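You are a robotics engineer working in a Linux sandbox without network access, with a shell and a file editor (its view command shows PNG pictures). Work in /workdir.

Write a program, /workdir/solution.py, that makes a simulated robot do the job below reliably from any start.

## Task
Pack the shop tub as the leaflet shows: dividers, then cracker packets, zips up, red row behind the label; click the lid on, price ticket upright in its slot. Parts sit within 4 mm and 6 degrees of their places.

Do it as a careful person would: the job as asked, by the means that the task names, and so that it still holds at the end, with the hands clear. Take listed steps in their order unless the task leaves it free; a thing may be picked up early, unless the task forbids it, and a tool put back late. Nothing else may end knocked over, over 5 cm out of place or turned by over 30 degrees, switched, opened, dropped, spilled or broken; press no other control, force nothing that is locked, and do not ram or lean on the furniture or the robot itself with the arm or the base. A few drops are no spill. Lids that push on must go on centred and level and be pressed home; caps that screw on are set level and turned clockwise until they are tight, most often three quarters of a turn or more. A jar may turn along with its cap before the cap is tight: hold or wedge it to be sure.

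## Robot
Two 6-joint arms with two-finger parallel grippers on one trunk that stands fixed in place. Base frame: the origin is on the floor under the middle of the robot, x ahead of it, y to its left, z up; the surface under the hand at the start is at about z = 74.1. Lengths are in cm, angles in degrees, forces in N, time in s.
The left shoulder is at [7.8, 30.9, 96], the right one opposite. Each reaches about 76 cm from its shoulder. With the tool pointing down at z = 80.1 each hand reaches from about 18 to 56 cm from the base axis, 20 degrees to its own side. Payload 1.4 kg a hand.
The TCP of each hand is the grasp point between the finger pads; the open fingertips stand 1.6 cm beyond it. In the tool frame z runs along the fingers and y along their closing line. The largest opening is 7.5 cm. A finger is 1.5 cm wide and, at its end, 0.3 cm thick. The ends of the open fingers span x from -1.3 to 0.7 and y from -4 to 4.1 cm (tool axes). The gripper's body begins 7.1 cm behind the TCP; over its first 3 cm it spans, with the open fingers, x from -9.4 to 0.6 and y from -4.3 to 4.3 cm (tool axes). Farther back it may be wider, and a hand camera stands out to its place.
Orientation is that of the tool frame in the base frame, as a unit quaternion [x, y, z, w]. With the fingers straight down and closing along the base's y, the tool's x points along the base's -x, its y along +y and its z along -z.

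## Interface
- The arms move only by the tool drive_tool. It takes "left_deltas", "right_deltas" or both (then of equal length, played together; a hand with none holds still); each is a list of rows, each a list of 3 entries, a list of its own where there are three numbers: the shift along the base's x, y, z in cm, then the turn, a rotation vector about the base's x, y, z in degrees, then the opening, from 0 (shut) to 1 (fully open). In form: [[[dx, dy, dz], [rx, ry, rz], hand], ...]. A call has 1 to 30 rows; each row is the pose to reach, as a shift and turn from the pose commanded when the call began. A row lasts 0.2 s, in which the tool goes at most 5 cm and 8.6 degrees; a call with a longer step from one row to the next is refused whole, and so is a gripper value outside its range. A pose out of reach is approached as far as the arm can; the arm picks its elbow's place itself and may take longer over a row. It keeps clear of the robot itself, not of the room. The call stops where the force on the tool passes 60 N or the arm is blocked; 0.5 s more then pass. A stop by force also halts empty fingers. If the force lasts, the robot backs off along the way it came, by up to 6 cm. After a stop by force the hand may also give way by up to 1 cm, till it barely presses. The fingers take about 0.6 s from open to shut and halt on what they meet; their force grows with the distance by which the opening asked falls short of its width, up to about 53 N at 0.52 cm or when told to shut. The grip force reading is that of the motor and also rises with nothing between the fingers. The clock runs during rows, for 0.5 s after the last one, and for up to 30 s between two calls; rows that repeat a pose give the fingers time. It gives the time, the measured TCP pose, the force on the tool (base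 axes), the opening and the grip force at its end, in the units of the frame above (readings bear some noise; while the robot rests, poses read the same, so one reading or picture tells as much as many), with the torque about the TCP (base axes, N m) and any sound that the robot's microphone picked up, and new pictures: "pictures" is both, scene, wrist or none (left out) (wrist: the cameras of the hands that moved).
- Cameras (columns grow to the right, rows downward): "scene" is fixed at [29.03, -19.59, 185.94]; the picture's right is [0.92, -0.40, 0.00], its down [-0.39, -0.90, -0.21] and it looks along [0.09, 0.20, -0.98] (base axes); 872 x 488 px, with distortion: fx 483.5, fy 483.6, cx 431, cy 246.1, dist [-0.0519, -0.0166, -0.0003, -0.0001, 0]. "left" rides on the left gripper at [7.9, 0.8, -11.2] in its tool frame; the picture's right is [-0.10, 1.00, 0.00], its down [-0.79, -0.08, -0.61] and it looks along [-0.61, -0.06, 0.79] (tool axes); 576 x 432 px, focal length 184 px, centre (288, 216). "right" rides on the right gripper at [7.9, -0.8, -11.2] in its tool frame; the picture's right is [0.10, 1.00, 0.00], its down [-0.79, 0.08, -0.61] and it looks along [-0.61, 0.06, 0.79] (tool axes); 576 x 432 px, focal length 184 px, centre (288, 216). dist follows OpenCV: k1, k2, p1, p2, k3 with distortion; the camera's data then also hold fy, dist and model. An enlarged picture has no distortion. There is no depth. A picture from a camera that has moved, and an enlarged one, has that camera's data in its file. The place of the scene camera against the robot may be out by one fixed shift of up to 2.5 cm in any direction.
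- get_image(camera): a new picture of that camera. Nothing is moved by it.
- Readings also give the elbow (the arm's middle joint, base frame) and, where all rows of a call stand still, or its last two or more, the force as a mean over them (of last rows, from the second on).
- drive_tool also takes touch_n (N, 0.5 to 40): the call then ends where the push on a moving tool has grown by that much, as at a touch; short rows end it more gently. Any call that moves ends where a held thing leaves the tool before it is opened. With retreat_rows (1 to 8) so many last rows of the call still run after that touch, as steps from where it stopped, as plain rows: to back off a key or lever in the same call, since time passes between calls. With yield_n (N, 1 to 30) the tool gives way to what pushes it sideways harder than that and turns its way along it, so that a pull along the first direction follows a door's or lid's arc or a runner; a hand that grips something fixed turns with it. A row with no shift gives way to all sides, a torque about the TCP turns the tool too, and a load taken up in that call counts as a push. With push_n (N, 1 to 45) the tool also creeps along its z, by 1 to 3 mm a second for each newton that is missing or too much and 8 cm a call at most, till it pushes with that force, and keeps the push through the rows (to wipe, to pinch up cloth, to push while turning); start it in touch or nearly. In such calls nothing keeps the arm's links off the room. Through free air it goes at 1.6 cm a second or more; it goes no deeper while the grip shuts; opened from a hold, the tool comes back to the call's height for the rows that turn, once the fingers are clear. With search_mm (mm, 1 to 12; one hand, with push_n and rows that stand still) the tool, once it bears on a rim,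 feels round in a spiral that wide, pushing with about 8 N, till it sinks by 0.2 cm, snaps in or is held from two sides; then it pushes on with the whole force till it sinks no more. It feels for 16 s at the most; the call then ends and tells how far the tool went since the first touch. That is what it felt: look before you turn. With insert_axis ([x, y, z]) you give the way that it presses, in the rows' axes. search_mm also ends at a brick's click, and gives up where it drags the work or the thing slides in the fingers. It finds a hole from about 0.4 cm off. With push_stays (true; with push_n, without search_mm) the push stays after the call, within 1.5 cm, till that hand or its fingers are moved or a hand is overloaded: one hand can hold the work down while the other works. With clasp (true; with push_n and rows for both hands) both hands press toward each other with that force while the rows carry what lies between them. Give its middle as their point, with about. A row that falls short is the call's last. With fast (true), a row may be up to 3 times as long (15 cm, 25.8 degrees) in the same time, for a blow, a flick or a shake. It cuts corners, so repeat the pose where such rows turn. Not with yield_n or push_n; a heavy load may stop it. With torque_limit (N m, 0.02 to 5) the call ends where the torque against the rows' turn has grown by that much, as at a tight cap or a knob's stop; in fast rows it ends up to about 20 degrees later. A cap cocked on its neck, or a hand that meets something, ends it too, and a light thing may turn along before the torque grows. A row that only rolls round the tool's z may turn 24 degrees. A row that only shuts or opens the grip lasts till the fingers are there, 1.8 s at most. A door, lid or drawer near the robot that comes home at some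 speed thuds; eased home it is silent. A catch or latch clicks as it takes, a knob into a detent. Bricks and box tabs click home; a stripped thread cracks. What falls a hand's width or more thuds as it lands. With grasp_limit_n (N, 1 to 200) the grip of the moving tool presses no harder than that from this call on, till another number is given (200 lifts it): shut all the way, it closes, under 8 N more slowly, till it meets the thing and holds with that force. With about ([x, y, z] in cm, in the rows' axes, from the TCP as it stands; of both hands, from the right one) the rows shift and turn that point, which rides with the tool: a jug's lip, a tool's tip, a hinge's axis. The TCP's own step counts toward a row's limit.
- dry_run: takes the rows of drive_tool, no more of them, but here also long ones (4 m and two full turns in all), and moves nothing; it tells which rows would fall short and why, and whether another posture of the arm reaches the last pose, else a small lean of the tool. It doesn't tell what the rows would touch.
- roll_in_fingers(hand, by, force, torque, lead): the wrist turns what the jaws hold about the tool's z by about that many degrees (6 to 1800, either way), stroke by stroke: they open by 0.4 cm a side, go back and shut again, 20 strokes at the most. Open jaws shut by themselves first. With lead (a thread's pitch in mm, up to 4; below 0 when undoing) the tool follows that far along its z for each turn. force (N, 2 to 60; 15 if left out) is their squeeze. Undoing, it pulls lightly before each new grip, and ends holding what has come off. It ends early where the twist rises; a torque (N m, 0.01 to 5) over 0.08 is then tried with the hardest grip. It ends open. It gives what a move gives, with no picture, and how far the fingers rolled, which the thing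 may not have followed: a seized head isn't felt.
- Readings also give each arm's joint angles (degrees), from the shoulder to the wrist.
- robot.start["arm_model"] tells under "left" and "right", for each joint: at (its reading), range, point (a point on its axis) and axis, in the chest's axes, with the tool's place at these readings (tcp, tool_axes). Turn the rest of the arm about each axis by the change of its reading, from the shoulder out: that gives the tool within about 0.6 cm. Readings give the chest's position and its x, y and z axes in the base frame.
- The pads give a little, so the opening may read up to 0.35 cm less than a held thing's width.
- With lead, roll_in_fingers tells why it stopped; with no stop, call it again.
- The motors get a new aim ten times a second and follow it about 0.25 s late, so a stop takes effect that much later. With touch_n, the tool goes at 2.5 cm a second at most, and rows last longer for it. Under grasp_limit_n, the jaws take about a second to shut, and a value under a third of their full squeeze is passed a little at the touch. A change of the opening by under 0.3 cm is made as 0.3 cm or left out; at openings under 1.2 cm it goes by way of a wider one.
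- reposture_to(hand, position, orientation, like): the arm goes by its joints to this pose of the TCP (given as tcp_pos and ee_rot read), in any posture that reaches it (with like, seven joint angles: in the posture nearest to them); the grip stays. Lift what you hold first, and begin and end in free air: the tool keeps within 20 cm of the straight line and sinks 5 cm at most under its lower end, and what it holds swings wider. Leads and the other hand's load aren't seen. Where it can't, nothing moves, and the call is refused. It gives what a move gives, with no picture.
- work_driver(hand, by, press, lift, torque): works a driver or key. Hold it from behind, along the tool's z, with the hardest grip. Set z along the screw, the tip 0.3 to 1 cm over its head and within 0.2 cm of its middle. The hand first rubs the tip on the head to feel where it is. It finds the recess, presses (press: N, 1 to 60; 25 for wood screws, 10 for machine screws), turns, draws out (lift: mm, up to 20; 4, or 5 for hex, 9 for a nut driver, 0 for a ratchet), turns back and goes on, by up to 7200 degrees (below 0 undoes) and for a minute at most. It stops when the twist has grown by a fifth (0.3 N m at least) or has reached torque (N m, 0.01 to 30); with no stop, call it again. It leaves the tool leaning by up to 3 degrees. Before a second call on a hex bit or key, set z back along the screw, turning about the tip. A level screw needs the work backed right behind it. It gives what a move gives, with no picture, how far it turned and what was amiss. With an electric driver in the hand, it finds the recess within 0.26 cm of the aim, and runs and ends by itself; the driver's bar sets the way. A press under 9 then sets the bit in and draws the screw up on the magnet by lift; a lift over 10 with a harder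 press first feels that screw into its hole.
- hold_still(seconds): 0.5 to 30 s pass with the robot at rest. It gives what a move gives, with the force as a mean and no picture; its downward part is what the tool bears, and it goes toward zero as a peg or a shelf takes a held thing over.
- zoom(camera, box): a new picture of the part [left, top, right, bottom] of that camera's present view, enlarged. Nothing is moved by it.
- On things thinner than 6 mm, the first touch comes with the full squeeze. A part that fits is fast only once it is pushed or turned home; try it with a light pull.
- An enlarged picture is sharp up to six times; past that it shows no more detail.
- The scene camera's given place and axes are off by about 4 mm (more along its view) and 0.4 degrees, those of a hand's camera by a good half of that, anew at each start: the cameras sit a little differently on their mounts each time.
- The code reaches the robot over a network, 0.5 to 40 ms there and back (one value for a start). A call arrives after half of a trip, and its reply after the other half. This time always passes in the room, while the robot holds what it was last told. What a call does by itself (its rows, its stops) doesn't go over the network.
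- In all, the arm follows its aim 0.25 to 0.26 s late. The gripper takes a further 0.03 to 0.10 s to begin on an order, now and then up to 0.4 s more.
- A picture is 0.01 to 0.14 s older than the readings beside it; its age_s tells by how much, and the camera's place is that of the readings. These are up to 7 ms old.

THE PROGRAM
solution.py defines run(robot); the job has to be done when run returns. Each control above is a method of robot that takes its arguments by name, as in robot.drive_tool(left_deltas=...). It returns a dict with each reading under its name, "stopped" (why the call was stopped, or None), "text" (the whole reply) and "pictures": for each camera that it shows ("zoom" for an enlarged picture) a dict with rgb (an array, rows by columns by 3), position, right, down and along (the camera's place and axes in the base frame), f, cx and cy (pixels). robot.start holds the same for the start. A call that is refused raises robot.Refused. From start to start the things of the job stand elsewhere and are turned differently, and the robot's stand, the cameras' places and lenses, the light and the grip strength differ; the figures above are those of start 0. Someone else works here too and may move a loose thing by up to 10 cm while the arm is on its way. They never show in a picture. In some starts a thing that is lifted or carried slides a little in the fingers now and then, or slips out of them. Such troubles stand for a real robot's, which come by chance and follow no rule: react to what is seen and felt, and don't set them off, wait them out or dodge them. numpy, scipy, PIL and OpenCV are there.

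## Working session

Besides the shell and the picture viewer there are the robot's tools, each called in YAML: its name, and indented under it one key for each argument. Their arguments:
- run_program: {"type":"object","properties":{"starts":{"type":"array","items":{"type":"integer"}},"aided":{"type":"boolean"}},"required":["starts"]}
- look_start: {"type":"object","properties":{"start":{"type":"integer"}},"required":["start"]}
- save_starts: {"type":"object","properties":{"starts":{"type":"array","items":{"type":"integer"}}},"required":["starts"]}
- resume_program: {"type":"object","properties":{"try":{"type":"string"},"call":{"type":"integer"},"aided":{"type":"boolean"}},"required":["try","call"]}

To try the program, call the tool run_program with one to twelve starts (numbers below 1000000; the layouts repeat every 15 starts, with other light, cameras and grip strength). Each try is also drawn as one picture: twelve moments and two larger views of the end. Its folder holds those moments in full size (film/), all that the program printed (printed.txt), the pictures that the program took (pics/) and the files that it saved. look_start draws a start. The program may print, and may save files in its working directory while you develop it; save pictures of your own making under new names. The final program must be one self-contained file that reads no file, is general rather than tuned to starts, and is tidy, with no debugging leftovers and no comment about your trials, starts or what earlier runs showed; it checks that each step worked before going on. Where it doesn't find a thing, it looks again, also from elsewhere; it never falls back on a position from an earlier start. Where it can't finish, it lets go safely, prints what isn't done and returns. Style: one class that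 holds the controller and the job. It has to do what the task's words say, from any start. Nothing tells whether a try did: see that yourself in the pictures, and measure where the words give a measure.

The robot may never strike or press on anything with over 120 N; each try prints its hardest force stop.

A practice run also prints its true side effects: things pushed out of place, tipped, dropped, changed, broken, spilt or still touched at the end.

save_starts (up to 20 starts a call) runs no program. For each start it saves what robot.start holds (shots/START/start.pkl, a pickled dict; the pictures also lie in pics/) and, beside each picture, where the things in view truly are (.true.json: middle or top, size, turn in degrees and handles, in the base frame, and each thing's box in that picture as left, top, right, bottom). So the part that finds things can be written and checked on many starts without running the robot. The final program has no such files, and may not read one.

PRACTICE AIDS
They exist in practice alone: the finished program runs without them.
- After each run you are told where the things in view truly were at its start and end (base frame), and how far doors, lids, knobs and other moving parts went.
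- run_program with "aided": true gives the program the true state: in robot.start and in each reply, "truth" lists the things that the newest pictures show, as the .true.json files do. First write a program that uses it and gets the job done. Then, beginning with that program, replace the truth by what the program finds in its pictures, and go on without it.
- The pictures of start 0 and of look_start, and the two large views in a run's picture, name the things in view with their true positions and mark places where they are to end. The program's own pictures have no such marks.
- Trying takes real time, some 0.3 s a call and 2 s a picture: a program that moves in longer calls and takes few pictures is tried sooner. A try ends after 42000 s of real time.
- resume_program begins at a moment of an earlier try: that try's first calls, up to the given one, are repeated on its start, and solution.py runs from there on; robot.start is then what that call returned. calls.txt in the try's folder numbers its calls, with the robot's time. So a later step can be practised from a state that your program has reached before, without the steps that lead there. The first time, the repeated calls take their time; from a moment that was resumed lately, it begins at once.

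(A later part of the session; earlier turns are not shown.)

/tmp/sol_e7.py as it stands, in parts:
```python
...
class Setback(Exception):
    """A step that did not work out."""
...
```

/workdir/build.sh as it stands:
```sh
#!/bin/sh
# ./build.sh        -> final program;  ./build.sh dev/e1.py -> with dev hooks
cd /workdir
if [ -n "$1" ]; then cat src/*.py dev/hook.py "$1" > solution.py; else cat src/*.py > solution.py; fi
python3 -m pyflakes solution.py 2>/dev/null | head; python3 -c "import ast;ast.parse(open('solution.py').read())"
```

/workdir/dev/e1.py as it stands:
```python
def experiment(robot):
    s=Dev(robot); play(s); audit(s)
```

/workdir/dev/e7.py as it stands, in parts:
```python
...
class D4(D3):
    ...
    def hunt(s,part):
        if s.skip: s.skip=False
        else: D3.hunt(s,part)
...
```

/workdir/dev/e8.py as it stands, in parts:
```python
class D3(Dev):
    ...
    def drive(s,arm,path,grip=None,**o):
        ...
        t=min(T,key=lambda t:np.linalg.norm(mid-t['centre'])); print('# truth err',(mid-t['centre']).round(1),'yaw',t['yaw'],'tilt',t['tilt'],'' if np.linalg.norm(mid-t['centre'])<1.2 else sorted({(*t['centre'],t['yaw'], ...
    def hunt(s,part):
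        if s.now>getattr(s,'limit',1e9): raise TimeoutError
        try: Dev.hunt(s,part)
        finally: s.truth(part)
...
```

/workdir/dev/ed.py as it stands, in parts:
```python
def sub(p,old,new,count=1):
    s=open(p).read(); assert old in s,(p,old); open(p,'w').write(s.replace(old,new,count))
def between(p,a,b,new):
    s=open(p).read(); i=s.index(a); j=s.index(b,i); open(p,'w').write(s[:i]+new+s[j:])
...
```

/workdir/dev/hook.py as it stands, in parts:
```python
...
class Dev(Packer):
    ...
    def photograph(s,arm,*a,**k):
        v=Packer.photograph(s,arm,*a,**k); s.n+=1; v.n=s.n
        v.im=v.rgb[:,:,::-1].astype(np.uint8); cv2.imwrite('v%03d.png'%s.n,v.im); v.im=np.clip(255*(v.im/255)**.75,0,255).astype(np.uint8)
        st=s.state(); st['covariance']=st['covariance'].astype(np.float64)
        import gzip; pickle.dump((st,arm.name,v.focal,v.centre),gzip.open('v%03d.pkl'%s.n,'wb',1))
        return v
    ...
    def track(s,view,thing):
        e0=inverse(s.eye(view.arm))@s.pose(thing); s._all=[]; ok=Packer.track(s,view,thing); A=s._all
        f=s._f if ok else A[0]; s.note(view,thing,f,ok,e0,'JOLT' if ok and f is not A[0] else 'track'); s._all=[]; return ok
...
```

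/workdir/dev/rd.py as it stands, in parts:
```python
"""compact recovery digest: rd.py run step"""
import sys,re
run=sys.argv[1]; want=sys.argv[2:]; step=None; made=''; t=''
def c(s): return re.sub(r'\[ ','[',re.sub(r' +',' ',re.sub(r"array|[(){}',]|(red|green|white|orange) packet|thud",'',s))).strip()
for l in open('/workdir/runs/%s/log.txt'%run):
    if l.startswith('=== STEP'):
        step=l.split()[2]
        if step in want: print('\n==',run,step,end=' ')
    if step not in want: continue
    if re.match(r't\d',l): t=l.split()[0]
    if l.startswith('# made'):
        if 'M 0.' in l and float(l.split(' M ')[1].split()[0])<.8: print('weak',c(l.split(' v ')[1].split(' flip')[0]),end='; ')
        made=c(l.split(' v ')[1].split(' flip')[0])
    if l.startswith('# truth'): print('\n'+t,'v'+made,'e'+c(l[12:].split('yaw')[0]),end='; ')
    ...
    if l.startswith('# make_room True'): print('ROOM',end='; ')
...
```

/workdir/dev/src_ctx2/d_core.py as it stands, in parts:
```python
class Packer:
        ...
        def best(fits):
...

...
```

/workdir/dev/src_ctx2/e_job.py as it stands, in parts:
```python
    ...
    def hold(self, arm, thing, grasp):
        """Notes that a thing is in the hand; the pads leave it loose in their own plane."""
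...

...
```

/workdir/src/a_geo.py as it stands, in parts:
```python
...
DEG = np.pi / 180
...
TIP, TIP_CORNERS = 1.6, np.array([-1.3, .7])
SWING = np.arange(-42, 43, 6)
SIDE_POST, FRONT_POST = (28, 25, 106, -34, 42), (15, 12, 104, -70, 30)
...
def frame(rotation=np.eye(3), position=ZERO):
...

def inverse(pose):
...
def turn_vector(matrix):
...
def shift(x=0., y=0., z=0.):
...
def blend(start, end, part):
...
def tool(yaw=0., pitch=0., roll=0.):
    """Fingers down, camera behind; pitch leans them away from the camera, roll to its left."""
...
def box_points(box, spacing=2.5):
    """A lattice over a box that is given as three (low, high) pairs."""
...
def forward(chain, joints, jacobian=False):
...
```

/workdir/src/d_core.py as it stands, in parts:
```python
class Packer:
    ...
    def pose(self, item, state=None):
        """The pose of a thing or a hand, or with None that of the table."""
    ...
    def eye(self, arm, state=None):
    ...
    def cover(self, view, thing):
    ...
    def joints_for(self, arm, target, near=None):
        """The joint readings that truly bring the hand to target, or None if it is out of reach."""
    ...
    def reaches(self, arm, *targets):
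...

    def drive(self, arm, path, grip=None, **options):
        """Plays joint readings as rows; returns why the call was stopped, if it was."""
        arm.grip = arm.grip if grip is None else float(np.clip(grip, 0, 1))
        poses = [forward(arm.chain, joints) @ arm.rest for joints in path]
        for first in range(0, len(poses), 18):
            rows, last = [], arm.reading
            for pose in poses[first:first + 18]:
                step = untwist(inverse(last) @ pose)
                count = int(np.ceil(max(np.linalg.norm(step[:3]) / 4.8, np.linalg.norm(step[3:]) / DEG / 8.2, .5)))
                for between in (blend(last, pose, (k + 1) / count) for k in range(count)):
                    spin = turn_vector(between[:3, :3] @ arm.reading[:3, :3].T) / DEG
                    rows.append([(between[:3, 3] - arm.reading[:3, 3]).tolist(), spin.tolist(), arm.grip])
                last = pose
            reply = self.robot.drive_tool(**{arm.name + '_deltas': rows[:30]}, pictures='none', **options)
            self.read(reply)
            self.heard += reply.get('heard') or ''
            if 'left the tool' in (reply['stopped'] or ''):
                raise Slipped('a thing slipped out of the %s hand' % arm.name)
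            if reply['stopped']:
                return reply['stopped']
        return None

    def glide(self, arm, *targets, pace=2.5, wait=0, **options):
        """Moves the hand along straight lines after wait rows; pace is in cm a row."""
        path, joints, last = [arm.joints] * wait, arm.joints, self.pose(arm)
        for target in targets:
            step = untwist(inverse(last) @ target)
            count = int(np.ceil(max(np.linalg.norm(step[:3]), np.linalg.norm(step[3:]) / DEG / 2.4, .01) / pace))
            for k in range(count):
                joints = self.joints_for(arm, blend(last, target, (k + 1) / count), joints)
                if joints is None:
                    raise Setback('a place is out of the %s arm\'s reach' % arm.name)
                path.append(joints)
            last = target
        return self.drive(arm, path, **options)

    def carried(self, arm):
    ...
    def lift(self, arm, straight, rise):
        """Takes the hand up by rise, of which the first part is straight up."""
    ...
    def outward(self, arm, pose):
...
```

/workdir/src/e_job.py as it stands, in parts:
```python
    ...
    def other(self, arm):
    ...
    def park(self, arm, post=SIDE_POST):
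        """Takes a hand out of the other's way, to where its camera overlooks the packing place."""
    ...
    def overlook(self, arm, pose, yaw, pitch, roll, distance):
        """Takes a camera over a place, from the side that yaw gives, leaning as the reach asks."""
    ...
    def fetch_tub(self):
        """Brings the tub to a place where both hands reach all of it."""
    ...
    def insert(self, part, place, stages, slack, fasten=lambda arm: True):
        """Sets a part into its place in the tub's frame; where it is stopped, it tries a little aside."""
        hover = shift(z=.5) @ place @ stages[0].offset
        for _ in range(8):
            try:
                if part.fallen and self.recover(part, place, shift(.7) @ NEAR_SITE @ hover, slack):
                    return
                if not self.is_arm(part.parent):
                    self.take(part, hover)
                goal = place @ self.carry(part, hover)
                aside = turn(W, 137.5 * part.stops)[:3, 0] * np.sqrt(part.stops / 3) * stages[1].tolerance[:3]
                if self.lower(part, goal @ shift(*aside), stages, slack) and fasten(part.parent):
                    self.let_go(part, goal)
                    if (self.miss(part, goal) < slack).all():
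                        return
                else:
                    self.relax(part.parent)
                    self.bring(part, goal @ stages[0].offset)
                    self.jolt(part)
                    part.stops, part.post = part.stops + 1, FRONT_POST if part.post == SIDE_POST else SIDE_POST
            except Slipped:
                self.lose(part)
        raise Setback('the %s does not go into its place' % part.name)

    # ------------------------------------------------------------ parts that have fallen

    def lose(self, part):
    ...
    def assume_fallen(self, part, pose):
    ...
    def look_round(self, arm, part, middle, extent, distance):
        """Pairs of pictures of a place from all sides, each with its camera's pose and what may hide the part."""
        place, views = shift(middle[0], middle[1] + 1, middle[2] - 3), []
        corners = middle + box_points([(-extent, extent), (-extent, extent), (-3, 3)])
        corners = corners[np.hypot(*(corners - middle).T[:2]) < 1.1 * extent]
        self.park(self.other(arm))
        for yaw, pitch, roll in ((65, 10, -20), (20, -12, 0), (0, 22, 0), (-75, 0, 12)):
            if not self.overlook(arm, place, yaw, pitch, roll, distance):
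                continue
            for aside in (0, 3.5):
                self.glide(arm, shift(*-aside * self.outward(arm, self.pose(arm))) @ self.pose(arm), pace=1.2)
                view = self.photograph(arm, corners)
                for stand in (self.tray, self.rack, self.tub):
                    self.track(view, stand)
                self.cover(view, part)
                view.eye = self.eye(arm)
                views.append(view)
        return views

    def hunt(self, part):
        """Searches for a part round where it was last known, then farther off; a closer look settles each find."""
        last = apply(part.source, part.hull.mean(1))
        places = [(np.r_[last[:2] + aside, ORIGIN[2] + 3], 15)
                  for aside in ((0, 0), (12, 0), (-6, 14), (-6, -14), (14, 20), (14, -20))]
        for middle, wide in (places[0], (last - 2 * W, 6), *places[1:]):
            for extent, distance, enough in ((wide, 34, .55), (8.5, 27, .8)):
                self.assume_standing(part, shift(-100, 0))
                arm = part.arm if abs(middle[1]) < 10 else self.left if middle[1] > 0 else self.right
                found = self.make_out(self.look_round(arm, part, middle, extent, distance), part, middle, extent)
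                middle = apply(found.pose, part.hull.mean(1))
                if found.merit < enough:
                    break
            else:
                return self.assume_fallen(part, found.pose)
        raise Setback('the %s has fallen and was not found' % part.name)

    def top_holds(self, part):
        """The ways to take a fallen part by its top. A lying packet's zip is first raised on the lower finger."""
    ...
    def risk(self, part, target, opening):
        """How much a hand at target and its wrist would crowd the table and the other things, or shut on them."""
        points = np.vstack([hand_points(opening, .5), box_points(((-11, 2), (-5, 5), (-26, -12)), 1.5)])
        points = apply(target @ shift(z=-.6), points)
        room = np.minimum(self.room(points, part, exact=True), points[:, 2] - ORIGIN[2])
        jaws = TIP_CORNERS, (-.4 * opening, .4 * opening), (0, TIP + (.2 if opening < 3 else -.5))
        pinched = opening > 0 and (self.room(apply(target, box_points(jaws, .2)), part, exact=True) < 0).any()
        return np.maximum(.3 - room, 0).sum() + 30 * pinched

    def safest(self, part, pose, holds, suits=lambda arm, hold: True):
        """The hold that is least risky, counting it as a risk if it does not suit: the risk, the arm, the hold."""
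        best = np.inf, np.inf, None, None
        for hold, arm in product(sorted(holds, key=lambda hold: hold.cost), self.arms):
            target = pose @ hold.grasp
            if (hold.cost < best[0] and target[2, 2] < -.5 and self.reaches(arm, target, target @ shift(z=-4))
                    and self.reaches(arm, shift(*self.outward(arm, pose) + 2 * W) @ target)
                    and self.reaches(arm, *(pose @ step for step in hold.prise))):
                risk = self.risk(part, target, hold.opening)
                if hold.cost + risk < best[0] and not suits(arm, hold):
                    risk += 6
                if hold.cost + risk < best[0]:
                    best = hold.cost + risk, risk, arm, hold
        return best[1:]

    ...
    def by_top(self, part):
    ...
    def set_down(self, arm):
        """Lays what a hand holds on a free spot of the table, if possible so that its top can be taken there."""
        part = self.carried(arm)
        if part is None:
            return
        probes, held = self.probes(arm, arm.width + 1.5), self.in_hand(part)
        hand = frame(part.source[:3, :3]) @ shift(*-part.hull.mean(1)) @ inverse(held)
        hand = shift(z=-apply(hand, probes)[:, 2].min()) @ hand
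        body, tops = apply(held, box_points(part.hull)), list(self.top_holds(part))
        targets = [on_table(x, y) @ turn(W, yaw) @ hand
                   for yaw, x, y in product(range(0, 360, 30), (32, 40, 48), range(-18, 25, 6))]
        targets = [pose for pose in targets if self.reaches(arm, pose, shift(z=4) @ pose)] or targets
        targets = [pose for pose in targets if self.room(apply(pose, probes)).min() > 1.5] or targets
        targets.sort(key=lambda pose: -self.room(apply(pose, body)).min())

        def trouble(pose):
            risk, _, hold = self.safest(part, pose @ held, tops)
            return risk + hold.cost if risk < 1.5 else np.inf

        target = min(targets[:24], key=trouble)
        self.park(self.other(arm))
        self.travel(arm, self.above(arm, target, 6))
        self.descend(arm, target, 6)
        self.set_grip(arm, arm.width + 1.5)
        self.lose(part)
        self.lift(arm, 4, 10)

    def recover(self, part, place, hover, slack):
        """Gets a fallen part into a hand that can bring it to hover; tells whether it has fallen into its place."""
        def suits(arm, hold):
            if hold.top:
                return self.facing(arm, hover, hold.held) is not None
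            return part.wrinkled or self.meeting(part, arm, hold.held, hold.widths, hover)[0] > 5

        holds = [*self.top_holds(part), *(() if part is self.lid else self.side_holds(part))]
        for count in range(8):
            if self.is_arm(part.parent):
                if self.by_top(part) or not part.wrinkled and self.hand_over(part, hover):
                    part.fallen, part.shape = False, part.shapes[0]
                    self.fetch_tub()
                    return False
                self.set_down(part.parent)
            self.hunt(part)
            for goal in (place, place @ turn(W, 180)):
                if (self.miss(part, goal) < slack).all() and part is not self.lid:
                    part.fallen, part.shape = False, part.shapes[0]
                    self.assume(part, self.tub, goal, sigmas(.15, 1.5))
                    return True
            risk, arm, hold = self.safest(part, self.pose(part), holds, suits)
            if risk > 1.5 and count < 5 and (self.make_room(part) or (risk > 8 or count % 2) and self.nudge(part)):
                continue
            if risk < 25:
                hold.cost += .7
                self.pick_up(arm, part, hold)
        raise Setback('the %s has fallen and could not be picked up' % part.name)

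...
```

```bash
cd /workdir && python3 dev/rd.py 132_start180 7 16 18 | cut -c1-230; python3 dev/rd.py 132_start178 9 13| cut -c1-230
```

```text
== 132_start180 7 w 0.07 g 53.2; LOSE t324.5; 
t422.8 v102 [45.2 -14.5 75.1] yaw -62 tilt 90 M 1.70 e[-0.1 0.1 0. ]; risk 83.9 right cost 3.28 op 6.4 [-0.3 -0.9 4.9] z [0.1 -0.18 -0.98]; ROOM; 
t572.0 v121 [45.3 -14.6 75. ] yaw -62 tilt 90 M 1.75 e[-0. 0.1 0. ]; risk 45.3 right cost 3.53 op 6.4 [-0.3 -0.9 4.5] z [0.32 -0.06 -0.94]; ROOM; 
t712.1 v139 [45.2 -14.6 75. ] yaw -62 tilt 90 M 1.75 e[0. 0.1 0. ]; risk 0.0 right cost 2.20 op 6.4 [0. -0.9 3.6] z [-0. -0. -1.]; w 5.15 g 2.1; LOSE t773.7; 
t867.4 v158 [32. -18.3 75.1] yaw 178 tilt 90 M 1.55 e[-0.1 -0.2 0. ]; risk 0.5 right cost 0.90 op 2.0 [0. -1. 9.] z [0.29 0.78 -0.55]; w 0.07 g 26.1; w 0.07 g 26.5; 
== 132_start180 16 w 0.0 g 0.4; LOSE t2095.2; weak 382 [43.3 -2.7 83.2] yaw 149 tilt 78 M 0.17; weak 388 [43. -4. 83.7] yaw -113 tilt 47 M 0.16; weak 396 [42.7 -7.3 80.1] yaw -90 tilt 4 M 0.40; weak 404 [44. 2.2 81.8] yaw 150 tilt
t2426.3 v420 [48.7 -26. 78.8] yaw 120 tilt 16 M 1.89 e[-0.1 -0.1 0. ]; risk 0.0 right cost 0.17 op 2.0 [0. 0. 9.5] z [-0.01 -0.48 -0.88]; t2459.5 Setback"a place is out of the right arms reach"; 
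t2559.9 v437 [48.7 -26. 78.8] yaw 120 tilt 15 M 1.90 e[-0.1 -0.1 0. ]; risk 0.0 right cost 0.17 op 2.0 [0. 0. 9.5] z [-0. -0.47 -0.88]; w 0.07 g 23.8; w 0.07 g 23.9; 
== 132_start180 18 w 0.04 g 52.7; LOSE t2692.2; 
t2785.0 v478 [54.8 -7.5 74.8] yaw 175 tilt 90 M 1.76 e[0.1 0.2 -0. ]; risk 0.0 right cost 2.45 op 6.4 [0. 0.9 3.1] z [0.02 0.26 -0.97]; w 5.08 g 4.0; LOSE t2840.4; 
t2930.1 v497 [32.3 -18.3 75. ] yaw -95 tilt 90 M 1.69 e[-0.1 -0.1 -0. ]; risk 0.5 left cost 0.90 op 2.0 [0. 1. 9.] z [0.77 -0.32 -0.55]; 
t3073.0 v516 [32.3 -18.3 75.1] yaw -96 tilt 90 M 1.60 e[-0.4 -0. -0. ]; risk 0.2 left cost 1.30 op 2.0 [0. 1.1 8.8] z [0.65 -0.33 -0.68]; w 0.07 g 42.4; w 0.07 g 42.3; 

== 132_start178 9 w 0.07 g 58.3; LOSE t556.9; 
t652.4 v141 [49.6 1.7 75.1] yaw 91 tilt 90 M 1.55 e[-0.1 0. -0. ]; risk 0.0 left cost 2.45 op 6.4 [0. 0.9 3.1] z [0.26 0. -0.97]; w 5.14 g 2.0; LOSE t724.6; 
t815.2 v160 [48. 17.7 75. ] yaw 180 tilt 91 M 1.80 e[0.1 0.1 -0. ]; risk 0.2 left cost 1.30 op 2.0 [0. 1.1 8.8] z [0.26 -0.68 -0.68]; w 0.0 g 0.1; w 0.0 g 0.1; LOSE t878.5; 
t973.9 v186 [48. 16.6 75. ] yaw 180 tilt 91 M 1.83 e[0. 0.1 -0. ]; risk 0.2 left cost 1.30 op 2.0 [0. 1.1 8.8] z [0.25 -0.69 -0.68]; w 0.17 g 4.0; w 0.04 g 57.6; 
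== 132_start178 13 w 0.07 g 57.4; LOSE t1321.9; 
t1428.8 v268 [41.8 -14.3 79. ] yaw -84 tilt 60 M 1.70 e[-0.1 0.1 -0. ]; risk 0.0 right cost 2.00 op 2.8 [2.4 0. 2.3] z [-0.05 0.49 -0.87]; w 1.76 g 4.4; LOSE t1500.8; 
t1600.3 v287 [32.7 -18.8 76.7] yaw -149 tilt 90 M 1.58 e[-0.1 -0.1 -0. ]; risk 0.0 right cost 2.00 op 2.8 [2.4 0. 2.3] z [0.01 0.01 -1. ]; w 1.78 g 3.8; LOSE t1663.7; 
t1760.8 v306 [32.1 -18.1 76.6] yaw 36 tilt 90 M 1.56 e[-0.2 0.2 -0.1]; risk 0.0 right cost 2.00 op 2.8 [-2.4 0. 2.3] z [0.01 0. -1. ]; w 1.78 g 3.6; LOSE t1816.1; 
t1910.8 v325 [34.3 -16.4 75. ] yaw -144 tilt 91 M 1.54 e[-0.2 0.2 0.1]; risk 0.0 right cost 2.45 op 6.4 [-0. 0.9 4. ] z [0.15 -0.21 -0.97]; w 5.03 g 2.4; LOSE t1963.1; 
t2058.7 v344 [32. -18.1 75. ] yaw -113 tilt 90 M 1.58 e[-0.3 0.2 0.1]; risk 0.5 right cost 0.90 op 2.0 [0. 1. 9.] z [0.83 -0.07 -0.55]; 
t2198.3 v363 [32. -18.1 75. ] yaw 66 tilt 90 M 1.46 e[-0.3 0.2 0.1]; risk 0.5 left cost 0.90 op 2.0 [0. -1. 9.] z [0.62 -0.56 -0.55]; 
t2340.1 v382 [32. -18.1 75. ] yaw 66 tilt 90 M 1.49 e[-0.3 0.2 0.1]; risk 0.5 right cost 0.90 op 2.0 [0. -1. 9.] z [0.83 -0.09 -0.55]; 
t2474.3 v401 [32. -18.1 75. ] yaw 66 tilt 90 M 1.56 e[-0.3 0.2 0.1]; risk 0.2 right cost 1.30 op 2.0 [0. -1.1 8.8] z [0.73 -0.04 -0.68]; t2519.2 Setbackthe has fallen and could not be picked up; t2519.2 TimeoutError; 
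```

```bash
cd /workdir && for r in 177 180; do grep -B16 "Setback: a place" runs/132_start$r/log.txt | grep -vE '^ +\^' | tail -17 | grep -vE 'File' | cut -c1-160; done; grep -c "Setback: a place" runs/*/log.txt | grep -v ":0" | tr '\n' ' '; grep -B32 "Setback: a place" runs/132_start177/log.txt | grep '^t[0-9]' | tail -3 | cut -c1-100
```

```text
    self.hunt(part)
    ~~~~~~~~~^^^^^^
    try: Dev.hunt(s,part)
         ~~~~~~~~^^^^^^^^
    Packer.hunt(s,part); s.save('hunted%d'%s.robot.calls)
    ~~~~~~~~~~~^^^^^^^^
    found = self.make_out(self.look_round(arm, part, middle, extent, distance), part, middle, extent)
                          ~~~~~~~~~~~~~~~^^^^^^^^^^^^^^^^^^^^^^^^^^^^^^^^^^^^^
    self.glide(arm, shift(*-aside * self.outward(arm, self.pose(arm))) @ self.pose(arm), pace=1.2)
    ~~~~~~~~~~^^^^^^^^^^^^^^^^^^^^^^^^^^^^^^^^^^^^^^^^^^^^^^^^^^^^^^^^^^^^^^^^^^^^^^^^^^^^^^^^^^^^
    raise Setback('a place is out of the %s arm\'s reach' % arm.name)
<run_path>.Setback: a place is out of the right arm's reach
    self.insert(packet, place, stages, sigmas((.4, .4, .4), (5, 5, 6)))
    ~~~~~~~~~~~^^^^^^^^^^^^^^^^^^^^^^^^^^^^^^^^^^^^^^^^^^^^^^^^^^^^^^^^
    if part.fallen and self.recover(part, place, shift(.7) @ NEAR_SITE @ hover, slack):
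                       ~~~~~~~~~~~~^^^^^^^^^^^^^^^^^^^^^^^^^^^^^^^^^^^^^^^^^^^^^^^^^^^
    self.pick_up(arm, part, hold)
    ~~~~~~~~~~~~^^^^^^^^^^^^^^^^^
    self.close_in(arm, part, hold)
    ~~~~~~~~~~~~~^^^^^^^^^^^^^^^^^
    self.glide(arm, self.pose(part) @ hold.grasp @ shift(z=-back), touch_n=10)
    ~~~~~~~~~~^^^^^^^^^^^^^^^^^^^^^^^^^^^^^^^^^^^^^^^^^^^^^^^^^^^^^^^^^^^^^^^^
    raise Setback('a place is out of the %s arm\'s reach' % arm.name)
<run_path>.Setback: a place is out of the right arm's reach
runs/014_start0/log.txt:1 runs/041_start30/log.txt:1 runs/068_start145/log.txt:1 runs/068_start160/log.txt:2 runs/093_start165/log.txt:1 runs/093_start166/log.txt:1 runs/093_start167/log.txt:2 runs/093_start168/log.txt:1 runs/116_start165/log.txt:1 runs/128_start167/log.txt:1 runs/132_start177/log.txt:3 runs/132_start180/log.txt:1 t640.3 r [ 28.43 -13.56 112.51] err [0.   0.   0.01 0.08 0.02 0.13] w 7.47 g 0.1 F [-1.3 -0.3  0.2] 
t716.1 r [ 28.38 -13.47 112.64] err [ 0. -0.  0. -0.  0.  0.] w 7.47 g 0.0 F [ 0.7 -0.1  0.6]   
t790.4 r [ 28.39 -13.41 112.66] err [-0.    0.01 -0.01 -0.   -0.   -0.  ] w 7.47 g 0.1 F [-0.5  0.2 
```

```bash
cd /workdir && cp -r src src_bak15 && cat dev/ed.py && cat > /tmp/p.py <<'E'
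import sys; sys.path.insert(0,'dev')
from ed import *
sub(A,"SWING = np","BEAM = np.array([14.5, 86.])  # front and top of the robot's own stand\nSWING = np")
sub(D,'''        path, joints, last = [arm.joints] * wait, arm.joints, self.pose(arm)
''','''        path, last = [arm.joints] * (wait + 1), self.pose(arm)
''')
sub(D,'''                joints = self.joints_for(arm, blend(last, target, (k + 1) / count), joints)
                if joints is None:
                    raise Setback('a place is out of the %s arm\\'s reach' % arm.name)
                path.append(joints)
            last = target
        return self.drive(arm, path, **options)
''','''                joints = self.joints_for(arm, blend(last, target, (k + 1) / count), path[-1])
                if joints is not None:
                    path.append(joints)
                elif k + 1 == count:
                    raise Setback('a place is out of the %s arm\\'s reach' % arm.name)
            last = target
        return self.drive(arm, path[1:], **options)
''')
between(E,"        place, views = shift(middle[0], middle[1] + 1, middle[2] - 3), []","    def hunt(",'''        place, views = shift(middle[0], middle[1] + 1, middle[2] - 3), []
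        corners = middle + box_points([(-extent, extent), (-extent, extent), (-3, 3)])
        corners = corners[np.hypot(*(corners - middle).T[:2]) < 1.1 * extent]

        def look(aside):
            self.glide(arm, shift(*-aside * self.outward(arm, self.pose(arm))) @ self.pose(arm), pace=1.2)
            view = self.photograph(arm, corners)
            for stand in (self.tray, self.rack, self.tub):
                self.track(view, stand)
            self.cover(view, part)
            view.eye = self.eye(arm)
            return view

        self.park(self.other(arm))
        for yaw, pitch, roll in ((65, 10, -20), (20, -12, 0), (0, 22, 0), (-75, 0, 12)):
            if self.overlook(arm, place, yaw, pitch, roll, distance):
                with suppress(Setback):
                    views += [look(0), look(3.5)]
        return views

''')
sub(E,'''        """How much a hand at target and its wrist would crowd the table and the other things, or shut on them."""
''','''        """How much a hand at target and its wrist would crowd what is round them, or shut on another thing."""
''')
sub(E,'''        return np.maximum(.3 - room, 0).sum() + 30 * pinched
''','''        return np.maximum(.3 - room, 0).sum() + 30 * (pinched or (points[:, ::2] < BEAM).all(1).any())
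''')
sub(E,'''                risk = self.risk(part, target, hold.opening)
''','''                risk = self.risk(part, target, hold.opening) + (target[1, 3] * arm.side < -10)
''')
sub(E,'''        hand = frame(part.source[:3, :3]) @ shift(*-part.hull.mean(1)) @ inverse(held)
''','''        axis = np.abs(held[2, :3]).argmax()
        level = frame(Rotation.align_vectors([W], [held[:3, axis] * np.sign(held[2, axis])])[0].as_matrix())
        hand = tool(roll=0 if axis == 1 or self.by_top(part) else 35) @ level  # on its edge, it is to tip over
''')
sub(E,"if self.reaches(arm, pose, shift(z=4) @ pose)] or targets","if self.reaches(arm, pose, pose @ shift(z=-5))] or targets")
sub(E,'''        self.lose(part)
        self.lift(arm, 4, 10)
''','''        self.lose(part)
        self.glide(arm, target @ shift(z=-3.5), pace=.6)
        self.lift(arm, 2, 8)
''')
sub(E,'''                    part.fallen, part.shape = False, part.shapes[0]
                    self.fetch_tub()
''','''                    part.fallen, part.shape = False, part.shapes[0]
                    self.park(part.parent)
                    self.fetch_tub()
''')
E
python3 /tmp/p.py && python3 dev/lint.py; grep -n "SAVED hunted\|SAVED slip\|=== STEP 1[03]" runs/132_start178/log.txt | sed -n '8,40p' | cut -c1-60 | tr '\n' ';'; echo; grep -n "SAVED hunted\|SAVED slip" runs/132_start177/log.txt | tail -2;  python3 dev/rd.py 132_start181 7 17| cut -c1-200; grep "SAVED hunted" runs/132_start181/log.txt | cut -c7-40| tr '\n' ';'
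```

```text
def sub(p,old,new,count=1):
    s=open(p).read(); assert old in s,(p,old); open(p,'w').write(s.replace(old,new,count))
def between(p,a,b,new):
    s=open(p).read(); i=s.index(a); j=s.index(b,i); open(p,'w').write(s[:i]+new+s[j:])
A,B,C,D,E=('/workdir/src/%s.py'%n for n in ('a_geo','b_shapes','c_vision','d_core','e_job'))
once ['run', '__init__']
vantage unused {'self'}
bearing unused {'self'}
height unused {'self'}
top_holds unused {'self'}
side_holds unused {'self'}
by_top unused {'self'}
undefined {'wait', 'exact', 'pace'}
1996 lines
779:SAVED hunted476 t 973.9 call 476;827:=== STEP 10 orange packet;923:SAVED slip564 t 1126.6 call 564;999:SAVED hunted608 t 1230.5 call 608;1052:=== STEP 13 green packet;1075:SAVED slip651 t 1324.1 call 651;1151:SAVED hunted693 t 1428.8 call 693;1178:SAVED slip714 t 1500.8 call 714;1254:SAVED hunted759 t 1600.3 call 759;1281:SAVED slip780 t 1663.7 call 780;1357:SAVED hunted824 t 1760.8 call 824;1384:SAVED slip843 t 1816.1 call 843;1460:SAVED hunted886 t 1910.8 call 886;1487:SAVED slip903 t 1963.1 call 903;1563:SAVED hunted947 t 2058.7 call 947;1661:SAVED hunted1003 t 2198.3 call 1003;1761:SAVED hunted1063 t 2340.1 call 1063;1859:SAVED hunted1119 t 2474.3 call 1119;
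372:SAVED hunted239 t 417.4 call 239
483:SAVED slip313 t 564.0 call 313

== 132_start181 7 w 0.08 g 14.9; LOSE t333.9; 
t430.0 v108 [33. -2. 81.4] yaw -92 tilt 131 M 1.16 e[-0. 0.1 -0.1]; risk 2.2 left cost 2.17 op 2.8 [-2.4 0. 2.3] z [-0.01 -0.82 -0.57]; w 1.86 g 4.5; LOSE t490.9; 
t586.2 v127 [34.8 25.1 75.3] yaw 33 tilt 90 M 1.40 e[-0.2 0.2 -0. ]; risk 0.5 left cost 0.90 op 2.0 [0. -1. 9.] z [0.65 -0.52 -0.55]; 
t722.2 v146 [35. 25.1 75.1] yaw 33 tilt 91 M 1.40 e[-0.2 0.2 -0. ]; risk 0.2 left cost 1.30 op 2.0 [0. -1.1 8.8] z [0.59 -0.43 -0.68]; 
t854.1 v165 [34.8 25. 75.5] yaw 33 tilt 91 M 1.46 e[-0.4 0.2 0.5]; risk 0.0 left cost 1.07 op 2.0 [0. -1. 9.] z [0.75 -0.41 -0.52]; 
t987.3 v184 [34.9 25. 75.3] yaw 33 tilt 90 M 1.44 e[-0.2 0.2 -0. ]; risk 0.1 left cost 1.47 op 2.0 [0. -1.1 8.8] z [0.46 -0.54 -0.7 ]; w 0.05 g 60.6; w 0.03 g 60.1; 
== 132_start181 17 w 0.05 g 60.4; LOSE t2110.3; 
t2203.7 v412 [41.9 -8.8 78.3] yaw 78 tilt 24 M 1.11 e[-0.1 -0.1 0.1]; risk 0.0 right cost 3.35 op 6.4 [-0.2 -0.5 4.7] z [-0.3 0.25 -0.92]; w 5.05 g 3.6; LOSE t2259.9; 
t2349.6 v431 [29.3 -16.8 75.2] yaw 73 tilt 90 M 1.59 e[-0.1 -0. -0.1]; risk 0.5 left cost 0.90 op 2.0 [0. -1. 9.] z [0.68 -0.48 -0.55]; 
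t2493.2 v450 [29.2 -16.9 75.2] yaw 73 tilt 90 M 1.68 e[-0.1 -0.1 -0.1]; risk 0.5 right cost 0.90 op 2.0 [0. -1. 9.] z [0.83 0.01 -0.55]; 
t2622.7 v469 [29.2 -16.9 75.2] yaw -107 tilt 90 M 1.65 e[-0.1 -0.1 -0.1]; risk 0.5 right cost 0.90 op 2.0 [0. 1. 9.] z [0.83 0.01 -0.55]; 
t2754.3 v488 [29.2 -17. 75.3] yaw -107 tilt 90 M 1.62 e[-0.1 -0.1 -0.1]; risk 0.5 left cost 0.90 op 2.0 [0. 1. 9.] z [0.68 -0.48 -0.55]; 
t2891.3 v507 [29.2 -17. 75.3] yaw -107 tilt 90 M 1.66 e[-0.1 -0.1 -0.1]; risk 0.2 left cost 1.30 op 2.0 [0. 1.1 8.8] z [0.58 -0.44 -0.68]; 
t3031.8 v526 [29.1 -17.1 75.2] yaw -107 tilt 90 M 1.71 e[-0.1 -0. -0.1]; risk 0.2 right cost 1.30 op 2.0 [0. 1.1 8.8] z [0.73 0.05 -0.68]; 
t3162.5 v545 [29.1 -17.1 75.2] yaw -106 tilt 90 M 1.65 e[-0. -0. -0.1]; risk 0.5 left cost 1.07 op 2.0 [0. 1. 9.] z [0.59 -0.62 -0.52]; t3213.7 Setbackthe has fallen and could not be picked up; t3213.
hunted243 t 430.0 call 243;hunted305 t 586.2 call 305;hunted360 t 722.2 call 360;hunted414 t 854.1 call 414;hunted469 t 987.3 call 469;hunted597 t 1232.5 call 597;hunted727 t 1481.3 call 727;hunted834 t 1680.4 call 834;hunted897 t 1829.6 call 897;hunted1005 t 2030.7 call 1005;hunted1086 t 2203.7 call 1086;hunted1147 t 2349.6 call 1147;hunted1207 t 2493.2 call 1207;hunted1263 t 2622.7 call 1263;hunted1319 t 2754.3 call 1319;hunted1379 t 2891.3 call 1379;hunted1439 t 3031.8 call 1439;hunted1494 t 3162.5 call 1494;
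```

```bash
cd /workdir && awk '/^t[0-9]/{t=substr($1,2)+0} t>=586&&t<=640' runs/132_start181/log.txt | grep -E '^(t|#)' | sed -E 's/ +/ /g' | cut -c1-170 | head -16; ./build.sh dev/e7.py
```

```text
t586.2 l [27.99 22.62 89.93] err [ 0.13 -0.12 -0.13 0.09 0. -0.24] w 7.51 g 0.0 F [ 1.7 -1.2 0.4] 
# made out red packet v 127 [34.8 25.1 75.3] yaw 33 tilt 90 M 1.40 flip 1.40 next 0.00 76s
# truth err [-0.2 0.2 -0. ] yaw 34.0 tilt 90 
# safest risk 0.5 ('left', 'cost 0.90 op 2.0', array([ 0., -1., 9.]), 'z', array([ 0.65, -0.52, -0.55])) 1s
t622.2 l [29.77 31.29 85.24] err [ 0.08 0.01 0.01 -0.29 -0.05 -0.08] w 1.78 g 0.0 F [ 0.1 0.1 -1.2] 
#TEXT left hand out of reach, approached as far as the arm can: row 1 (row 1: the arm would meet the robot's body; short by 0.7 cm and 0.0 degrees)
t624.9 l [29.78 31.19 83.69] err [ 0.1 -0.14 5.26 -0.6 -0.31 -0.09] w 1.78 g 0.2 F [-0.1 -0.7 -0.2] {'touch_n': 10} 
#TEXT left hand out of reach, approached as far as the arm can: row 1 (row 1: the arm would meet the robot's body; short by 2.0 cm and 0.0 degrees)
t627.0 l [29.84 31.22 83.57] err [-1.02 0.95 6.18 -0.55 -0.55 0.03] w 1.78 g 0.0 F [-0.2 -0.5 -0.5] {'touch_n': 10} 
#TEXT left hand out of reach, approached as far as the arm can: row 1 (row 1: the arm would meet the robot's body; short by 0.4 cm and 0.0 degrees)
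#TEXT left hand out of reach, approached as far as the arm can: row 1 (row 1: the arm would meet the robot's body; short by 3.4 cm and 0.0 degrees)
t629.7 l [29.82 31.18 83.56] err [-2.26 1.93 7.24 -0.61 -0.62 0.32] w 1.78 g 0.0 F [ 0.1 -0.8 -0.2] {'touch_n': 8} 
t632.3 l [29.8 31.17 94.4 ] err [-0.01 -0.05 -0.11 0.19 -0.21 0.03] w 2.02 g 3.6 F [-1. -0.7 -0.6] 
t635.7 l [28.06 27.63 98.24] err [ 0.01 0.15 0.02 -0.14 -0.11 -0.3 ] w 7.51 g 0.1 F [-0.2 -0.1 -0.3] 
t636.4 l [28.09 27.59 98.31] err [ 0.02 -0.04 0.07 0.02 -0.02 -0.1 ] w 7.51 g 0.0 F [0.5 0.1 0. ] 
t638.5 l [24.7 27.95 98.3 ] err [ 0.07 -0.05 -0.02 0.16 0.1 0.4 ] w 7.51 g 0.0 F [ 0.4 -0.4 0.2] 
```

```bash
cd /workdir && cat > /tmp/p.py <<'E'
import sys; sys.path.insert(0,'dev')
from ed import *
sub(A,"BEAM = np.array([14.5, 86.])  # front and top of the robot's own stand\n","")
sub(E,'''30 * (pinched or (points[:, ::2] < BEAM).all(1).any())''','30 * pinched')
sub(D,'''                for between in (blend(last, pose, (k + 1) / count) for k in range(count)):
                    spin = turn_vector(between[:3, :3] @ arm.reading[:3, :3].T) / DEG
                    rows.append([(between[:3, 3] - arm.reading[:3, 3]).tolist(), spin.tolist(), arm.grip])
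''','''                rows += [self.row(arm, blend(last, pose, (k + 1) / count)) for k in range(count)]
''')
sub(D,'''    def drive(self, arm, path''','''    def row(self, arm, pose):
        spin = turn_vector(pose[:3, :3] @ arm.reading[:3, :3].T) / DEG
        return [(pose[:3, 3] - arm.reading[:3, 3]).tolist(), spin.tolist(), arm.grip]

    def meets_body(self, arm, target):
        """Asks the robot whether its own body keeps a hand from target."""
        path = np.linspace(arm.joints, self.joints_for(arm, target), 12)
        rows = [self.row(arm, forward(arm.chain, joints) @ arm.rest) for joints in path]
        answer = self.robot.dry_run(**{arm.name + '_deltas': rows})['text']
        return 'body' in answer and 'no clear posture' in answer

    def drive(self, arm, path''')
sub(E,'''                if hold.cost + risk < best[0]:
                    best''','''                if hold.cost + risk < best[0] and not self.meets_body(arm, target):
                    best''')
sub(E,'''            else:
                return self.assume_fallen(part, found.pose)
''','''            else:
                self.assume_fallen(part, found.pose)
                return self.park(arm)
''')
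E
python3 /tmp/p.py && python3 dev/lint.py | tail -2; sed -i 's/        if s.skip: s.skip=False/        if s.skip: s.skip=False; [s.park(a) for a in s.arms]/' dev/e7.py; ./build.sh dev/e7.py; grep -n "dry\|^ *58\|^ *59\|^ *6[01]" runs/133_start181/calls.txt | head -5 | cut -c1-150; wc -l runs/133_start181/calls.txt
```

```text
undefined {'exact', 'wait', 'pace'}
2005 lines
58:58 101.2 s zoom
59:59 104.1 s drive_tool
60:60 108.2 s drive_tool
61:61 108.2 s dry_run
62:62 108.2 s dry_run
960 runs/133_start181/calls.txt
```

resume_program:
  try: "132_start181"
  call: 243
  aided: true

```text
start 181: the program ran to its end; ended at 806 s after 282 calls; force stops 0; side effects: none; picture: runs/134_start181/film.png
truly, at the start (base frame, cm): shop tub middle [57.2, 0.9, 78.8], turned -120.0 degrees; red cracker packet middle [51.0, -24.9, 78.8], turned -131.0 degrees; red cracker packet middle [62.4, -26.0, 78.8], turned -131.0 degrees; red cracker packet middle [43.1, -26.9, 78.8], turned -131.0 degrees; orange cracker packet middle [51.8, -16.8, 78.8], turned -131.0 degrees; orange cracker packet middle [53.7, -36.0, 78.8], turned -131.0 degrees; orange cracker packet middle [54.5, -28.0, 78.8], turned -131.0 degrees; green cracker packet middle [58.9, -22.9, 78.8], turned -131.0 degrees; green cracker packet middle [47.5, -21.9, 78.8], turned -131.0 degrees; green cracker packet middle [50.2, -33.0, 78.8], turned -131.0 degrees; white cracker packet middle [58.1, -31.0, 78.8], turned -131.0 degrees; white cracker packet middle [55.3, -19.9, 78.8], turned -131.0 degrees; white cracker packet middle [46.7, -29.9, 78.8], turned -131.0 degrees; short divider middle [49.8, 27.1, 77.3], turned -83.0 degrees; short divider middle [52.3, 27.4, 77.3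], turned -83.0 degrees; long divider middle [54.7, 27.7, 77.3], turned -83.0 degrees
truly, at the end (base frame, cm): shop tub middle [38.7, -1.6, 78.8], turned -91.0 degrees; red cracker packet middle [51.0, -24.9, 78.8], turned -131.0 degrees; red cracker packet middle [62.4, -26.0, 78.8], turned -131.0 degrees; red cracker packet middle [34.4, -7.3, 78.6], turned -92.0 degrees; orange cracker packet middle [51.8, -16.8, 78.8], turned -131.0 degrees; orange cracker packet middle [53.7, -36.0, 78.8], turned -131.0 degrees; orange cracker packet middle [54.5, -28.0, 78.8], turned -131.0 degrees; green cracker packet middle [58.9, -22.9, 78.8], turned -131.0 degrees; green cracker packet middle [47.5, -21.9, 78.8], turned -131.0 degrees; green cracker packet middle [50.2, -33.0, 78.8], turned -131.0 degrees; white cracker packet middle [58.1, -31.0, 78.8], turned -131.0 degrees; white cracker packet middle [55.3, -19.9, 78.8], turned -131.0 degrees; white cracker packet middle [46.7, -29.9, 78.8], turned -131.0 degrees; short divider middle [38.7, -4.6, 77.1], turned -1.0 degrees; short divider middle [38.8, 1.4, 77.1], turned -1.0 degrees; long divider middle [41.6, -1.7, 77.1], turned -91.0 degrees
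resume (np.float64(0.11000000000000192), '132_start181', 'hunted243')

AUDIT pac12 34.74 y40 t0; div3 0.14 y0 t0;
real 438 s
```

resume_program:
  try: "132_start177"
  call: 313
  aided: true

```text
start 177: the program ran to its end; ended at 968 s after 171 calls; force stops 0; side effects: none; picture: runs/135_start177/film.png
truly, at the start (base frame, cm): shop tub middle [52.6, 11.1, 79.6], turned -80.0 degrees; red cracker packet middle [53.4, -13.6, 79.6], turned -93.0 degrees; red cracker packet middle [63.2, -7.2, 79.6], turned -93.0 degrees; red cracker packet middle [48.3, -20.1, 79.6], turned -93.0 degrees; orange cracker packet middle [48.9, -6.6, 79.6], turned -93.0 degrees; orange cracker packet middle [62.6, -20.7, 79.6], turned -93.0 degrees; orange cracker packet middle [58.1, -13.8, 79.6], turned -93.0 degrees; green cracker packet middle [58.4, -7.0, 79.6], turned -93.0 degrees; green cracker packet middle [48.6, -13.3, 79.6], turned -93.0 degrees; green cracker packet middle [57.8, -20.5, 79.6], turned -93.0 degrees; white cracker packet middle [62.9, -14.0, 79.6], turned -93.0 degrees; white cracker packet middle [53.7, -6.8, 79.6], turned -93.0 degrees; white cracker packet middle [53.1, -20.3, 79.6], turned -93.0 degrees; short divider middle [38.2, 48.9, 78.1], turned -87.0 degrees; short divider middle [40.7, 49.1, 78.1], turned -87.0 degrees; long divider middle [43.2, 49.2, 78.1], turned -87.0 degrees
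truly, at the end (base frame, cm): shop tub middle [34.0, 0.1, 79.6], turned -89.0 degrees; red cracker packet middle [29.8, 0.0, 79.4], turned -89.0 degrees; red cracker packet middle [29.5, 6.2, 79.4], turned -89.0 degrees; red cracker packet middle [29.6, -6.0, 79.4], turned -89.0 degrees; orange cracker packet middle [32.6, -6.0, 79.4], turned -90.0 degrees; orange cracker packet middle [56.2, -27.2, 79.6], turned -82.0 degrees; orange cracker packet middle [50.5, -21.2, 79.6], turned -82.0 degrees; green cracker packet middle [49.5, -14.6, 79.6], turned -82.0 degrees; green cracker packet middle [41.1, -22.6, 79.6], turned -82.0 degrees; green cracker packet middle [51.5, -27.9, 79.6], turned -82.0 degrees; white cracker packet middle [55.2, -20.5, 79.6], turned -82.0 degrees; white cracker packet middle [44.8, -15.3, 79.6], turned -82.0 degrees; white cracker packet middle [46.8, -28.6, 79.6], turned -82.0 degrees; short divider middle [34.1, -2.9, 77.9], turned -179.0 degrees; short divider middle [34.0, 3.2, 77.9], turned -179.0 degrees; long divider middle [36.8, 0.2, 77.9], turned 91.0 degrees
resume (np.float64(0.0), '132_start177', 'slip313')

AUDIT pac12 32.20 y7 t0; div3 0.19 y0 t0;
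real 440 s
```

resume_program:
  try: "132_start178"
  call: 693
  aided: true

```text
start 178: the program ran to its end; ended at 1647 s after 111 calls; force stops 0; side effects: none; picture: runs/136_start178/film.png
truly, at the start (base frame, cm): shop tub middle [51.0, 13.4, 78.6], turned -70.0 degrees; red cracker packet middle [52.2, -12.2, 78.6], turned -95.0 degrees; red cracker packet middle [62.2, -6.4, 78.6], turned -95.0 degrees; red cracker packet middle [46.8, -18.4, 78.6], turned -95.0 degrees; orange cracker packet middle [48.1, -5.1, 78.6], turned -95.0 degrees; orange cracker packet middle [60.9, -19.7, 78.6], turned -95.0 degrees; orange cracker packet middle [56.9, -12.6, 78.6], turned -95.0 degrees; green cracker packet middle [57.5, -6.0, 78.6], turned -95.0 degrees; green cracker packet middle [47.5, -11.7, 78.6], turned -95.0 degrees; green cracker packet middle [56.2, -19.3, 78.6], turned -95.0 degrees; white cracker packet middle [61.6, -13.1, 78.6], turned -95.0 degrees; white cracker packet middle [52.8, -5.5, 78.6], turned -95.0 degrees; white cracker packet middle [51.5, -18.8, 78.6], turned -95.0 degrees; short divider middle [39.7, 33.7, 77.0], turned -65.0 degrees; short divider middle [41.9, 34.7, 77.0], turned -65.0 degrees; long divider middle [44.1, 35.8, 77.0], turned -65.0 degrees
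truly, at the end (base frame, cm): shop tub middle [36.9, 1.0, 78.6], turned -89.0 degrees; red cracker packet middle [32.6, 0.9, 78.4], turned -89.0 degrees; red cracker packet middle [32.7, 7.0, 78.4], turned -89.0 degrees; red cracker packet middle [32.8, -5.2, 78.4], turned -89.0 degrees; orange cracker packet middle [35.5, -5.1, 78.4], turned -90.0 degrees; orange cracker packet middle [35.4, 6.8, 78.4], turned 91.0 degrees; orange cracker packet middle [35.4, 0.9, 78.4], turned -89.0 degrees; green cracker packet middle [51.1, -13.3, 78.6], turned -82.0 degrees; green cracker packet middle [38.4, -4.9, 78.4], turned -89.0 degrees; green cracker packet middle [53.2, -26.5, 78.6], turned -82.0 degrees; white cracker packet middle [57.0, -19.2, 78.6], turned -82.0 degrees; white cracker packet middle [46.3, -13.8, 78.6], turned -82.0 degrees; white cracker packet middle [48.6, -27.1, 78.6], turned -82.0 degrees; short divider middle [37.0, -2.1, 76.8], turned 1.0 degrees; short divider middle [36.9, 4.0, 76.8], turned 1.0 degrees; long divider middle [39.7, 1.0, 76.8], turned -89.0 degrees
resume (np.float64(0.0), '132_start178', 'hunted693')

AUDIT pac12 26.80 y7 t10; div3 0.17 y0 t1;
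real 220 s
```

resume_program:
  try: "132_start181"
  call: 1147
  aided: true

```text
start 181: the program ran to its end; ended at 2724 s after 310 calls; force stops 0; side effects: none; picture: runs/137_start181/film.png
truly, at the start (base frame, cm): shop tub middle [57.2, 0.9, 78.8], turned -120.0 degrees; red cracker packet middle [51.0, -24.9, 78.8], turned -131.0 degrees; red cracker packet middle [62.4, -26.0, 78.8], turned -131.0 degrees; red cracker packet middle [43.1, -26.9, 78.8], turned -131.0 degrees; orange cracker packet middle [51.8, -16.8, 78.8], turned -131.0 degrees; orange cracker packet middle [53.7, -36.0, 78.8], turned -131.0 degrees; orange cracker packet middle [54.5, -28.0, 78.8], turned -131.0 degrees; green cracker packet middle [58.9, -22.9, 78.8], turned -131.0 degrees; green cracker packet middle [47.5, -21.9, 78.8], turned -131.0 degrees; green cracker packet middle [50.2, -33.0, 78.8], turned -131.0 degrees; white cracker packet middle [58.1, -31.0, 78.8], turned -131.0 degrees; white cracker packet middle [55.3, -19.9, 78.8], turned -131.0 degrees; white cracker packet middle [46.7, -29.9, 78.8], turned -131.0 degrees; short divider middle [49.8, 27.1, 77.3], turned -83.0 degrees; short divider middle [52.3, 27.4, 77.3], turned -83.0 degrees; long divider middle [54.7, 27.7, 77.3], turned -83.0 degrees
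truly, at the end (base frame, cm): shop tub middle [35.6, -0.8, 78.8], turned -91.0 degrees; red cracker packet middle [31.2, -0.8, 78.6], turned -91.0 degrees; red cracker packet middle [31.4, 5.3, 78.6], turned -91.0 degrees; red cracker packet middle [31.3, -6.6, 78.6], turned -91.0 degrees; orange cracker packet middle [34.2, -6.7, 78.6], turned -91.0 degrees; orange cracker packet middle [34.3, 5.1, 78.6], turned -91.0 degrees; orange cracker packet middle [34.2, -0.8, 78.6], turned -91.0 degrees; green cracker packet middle [37.0, -0.9, 78.6], turned -91.0 degrees; green cracker packet middle [37.0, -6.7, 78.6], turned -91.0 degrees; green cracker packet middle [37.1, 4.9, 78.6], turned -91.0 degrees; white cracker packet middle [58.1, -31.0, 78.8], turned -131.0 degrees; white cracker packet middle [39.6, -6.9, 78.6], turned -90.0 degrees; white cracker packet middle [40.0, -1.0, 78.6], turned 89.0 degrees; short divider middle [35.6, -3.8, 77.1], turned -1.0 degrees; short divider middle [35.7, 2.2, 77.1], turned -1.0 degrees; long divider middle [38.5, -0.9, 77.1], turned -91.0 degrees
resume (np.float64(0.0), '132_start181', 'hunted1147')

AUDIT pac12 31.35 y40 t0; div3 0.14 y0 t0;
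real 402 s
```

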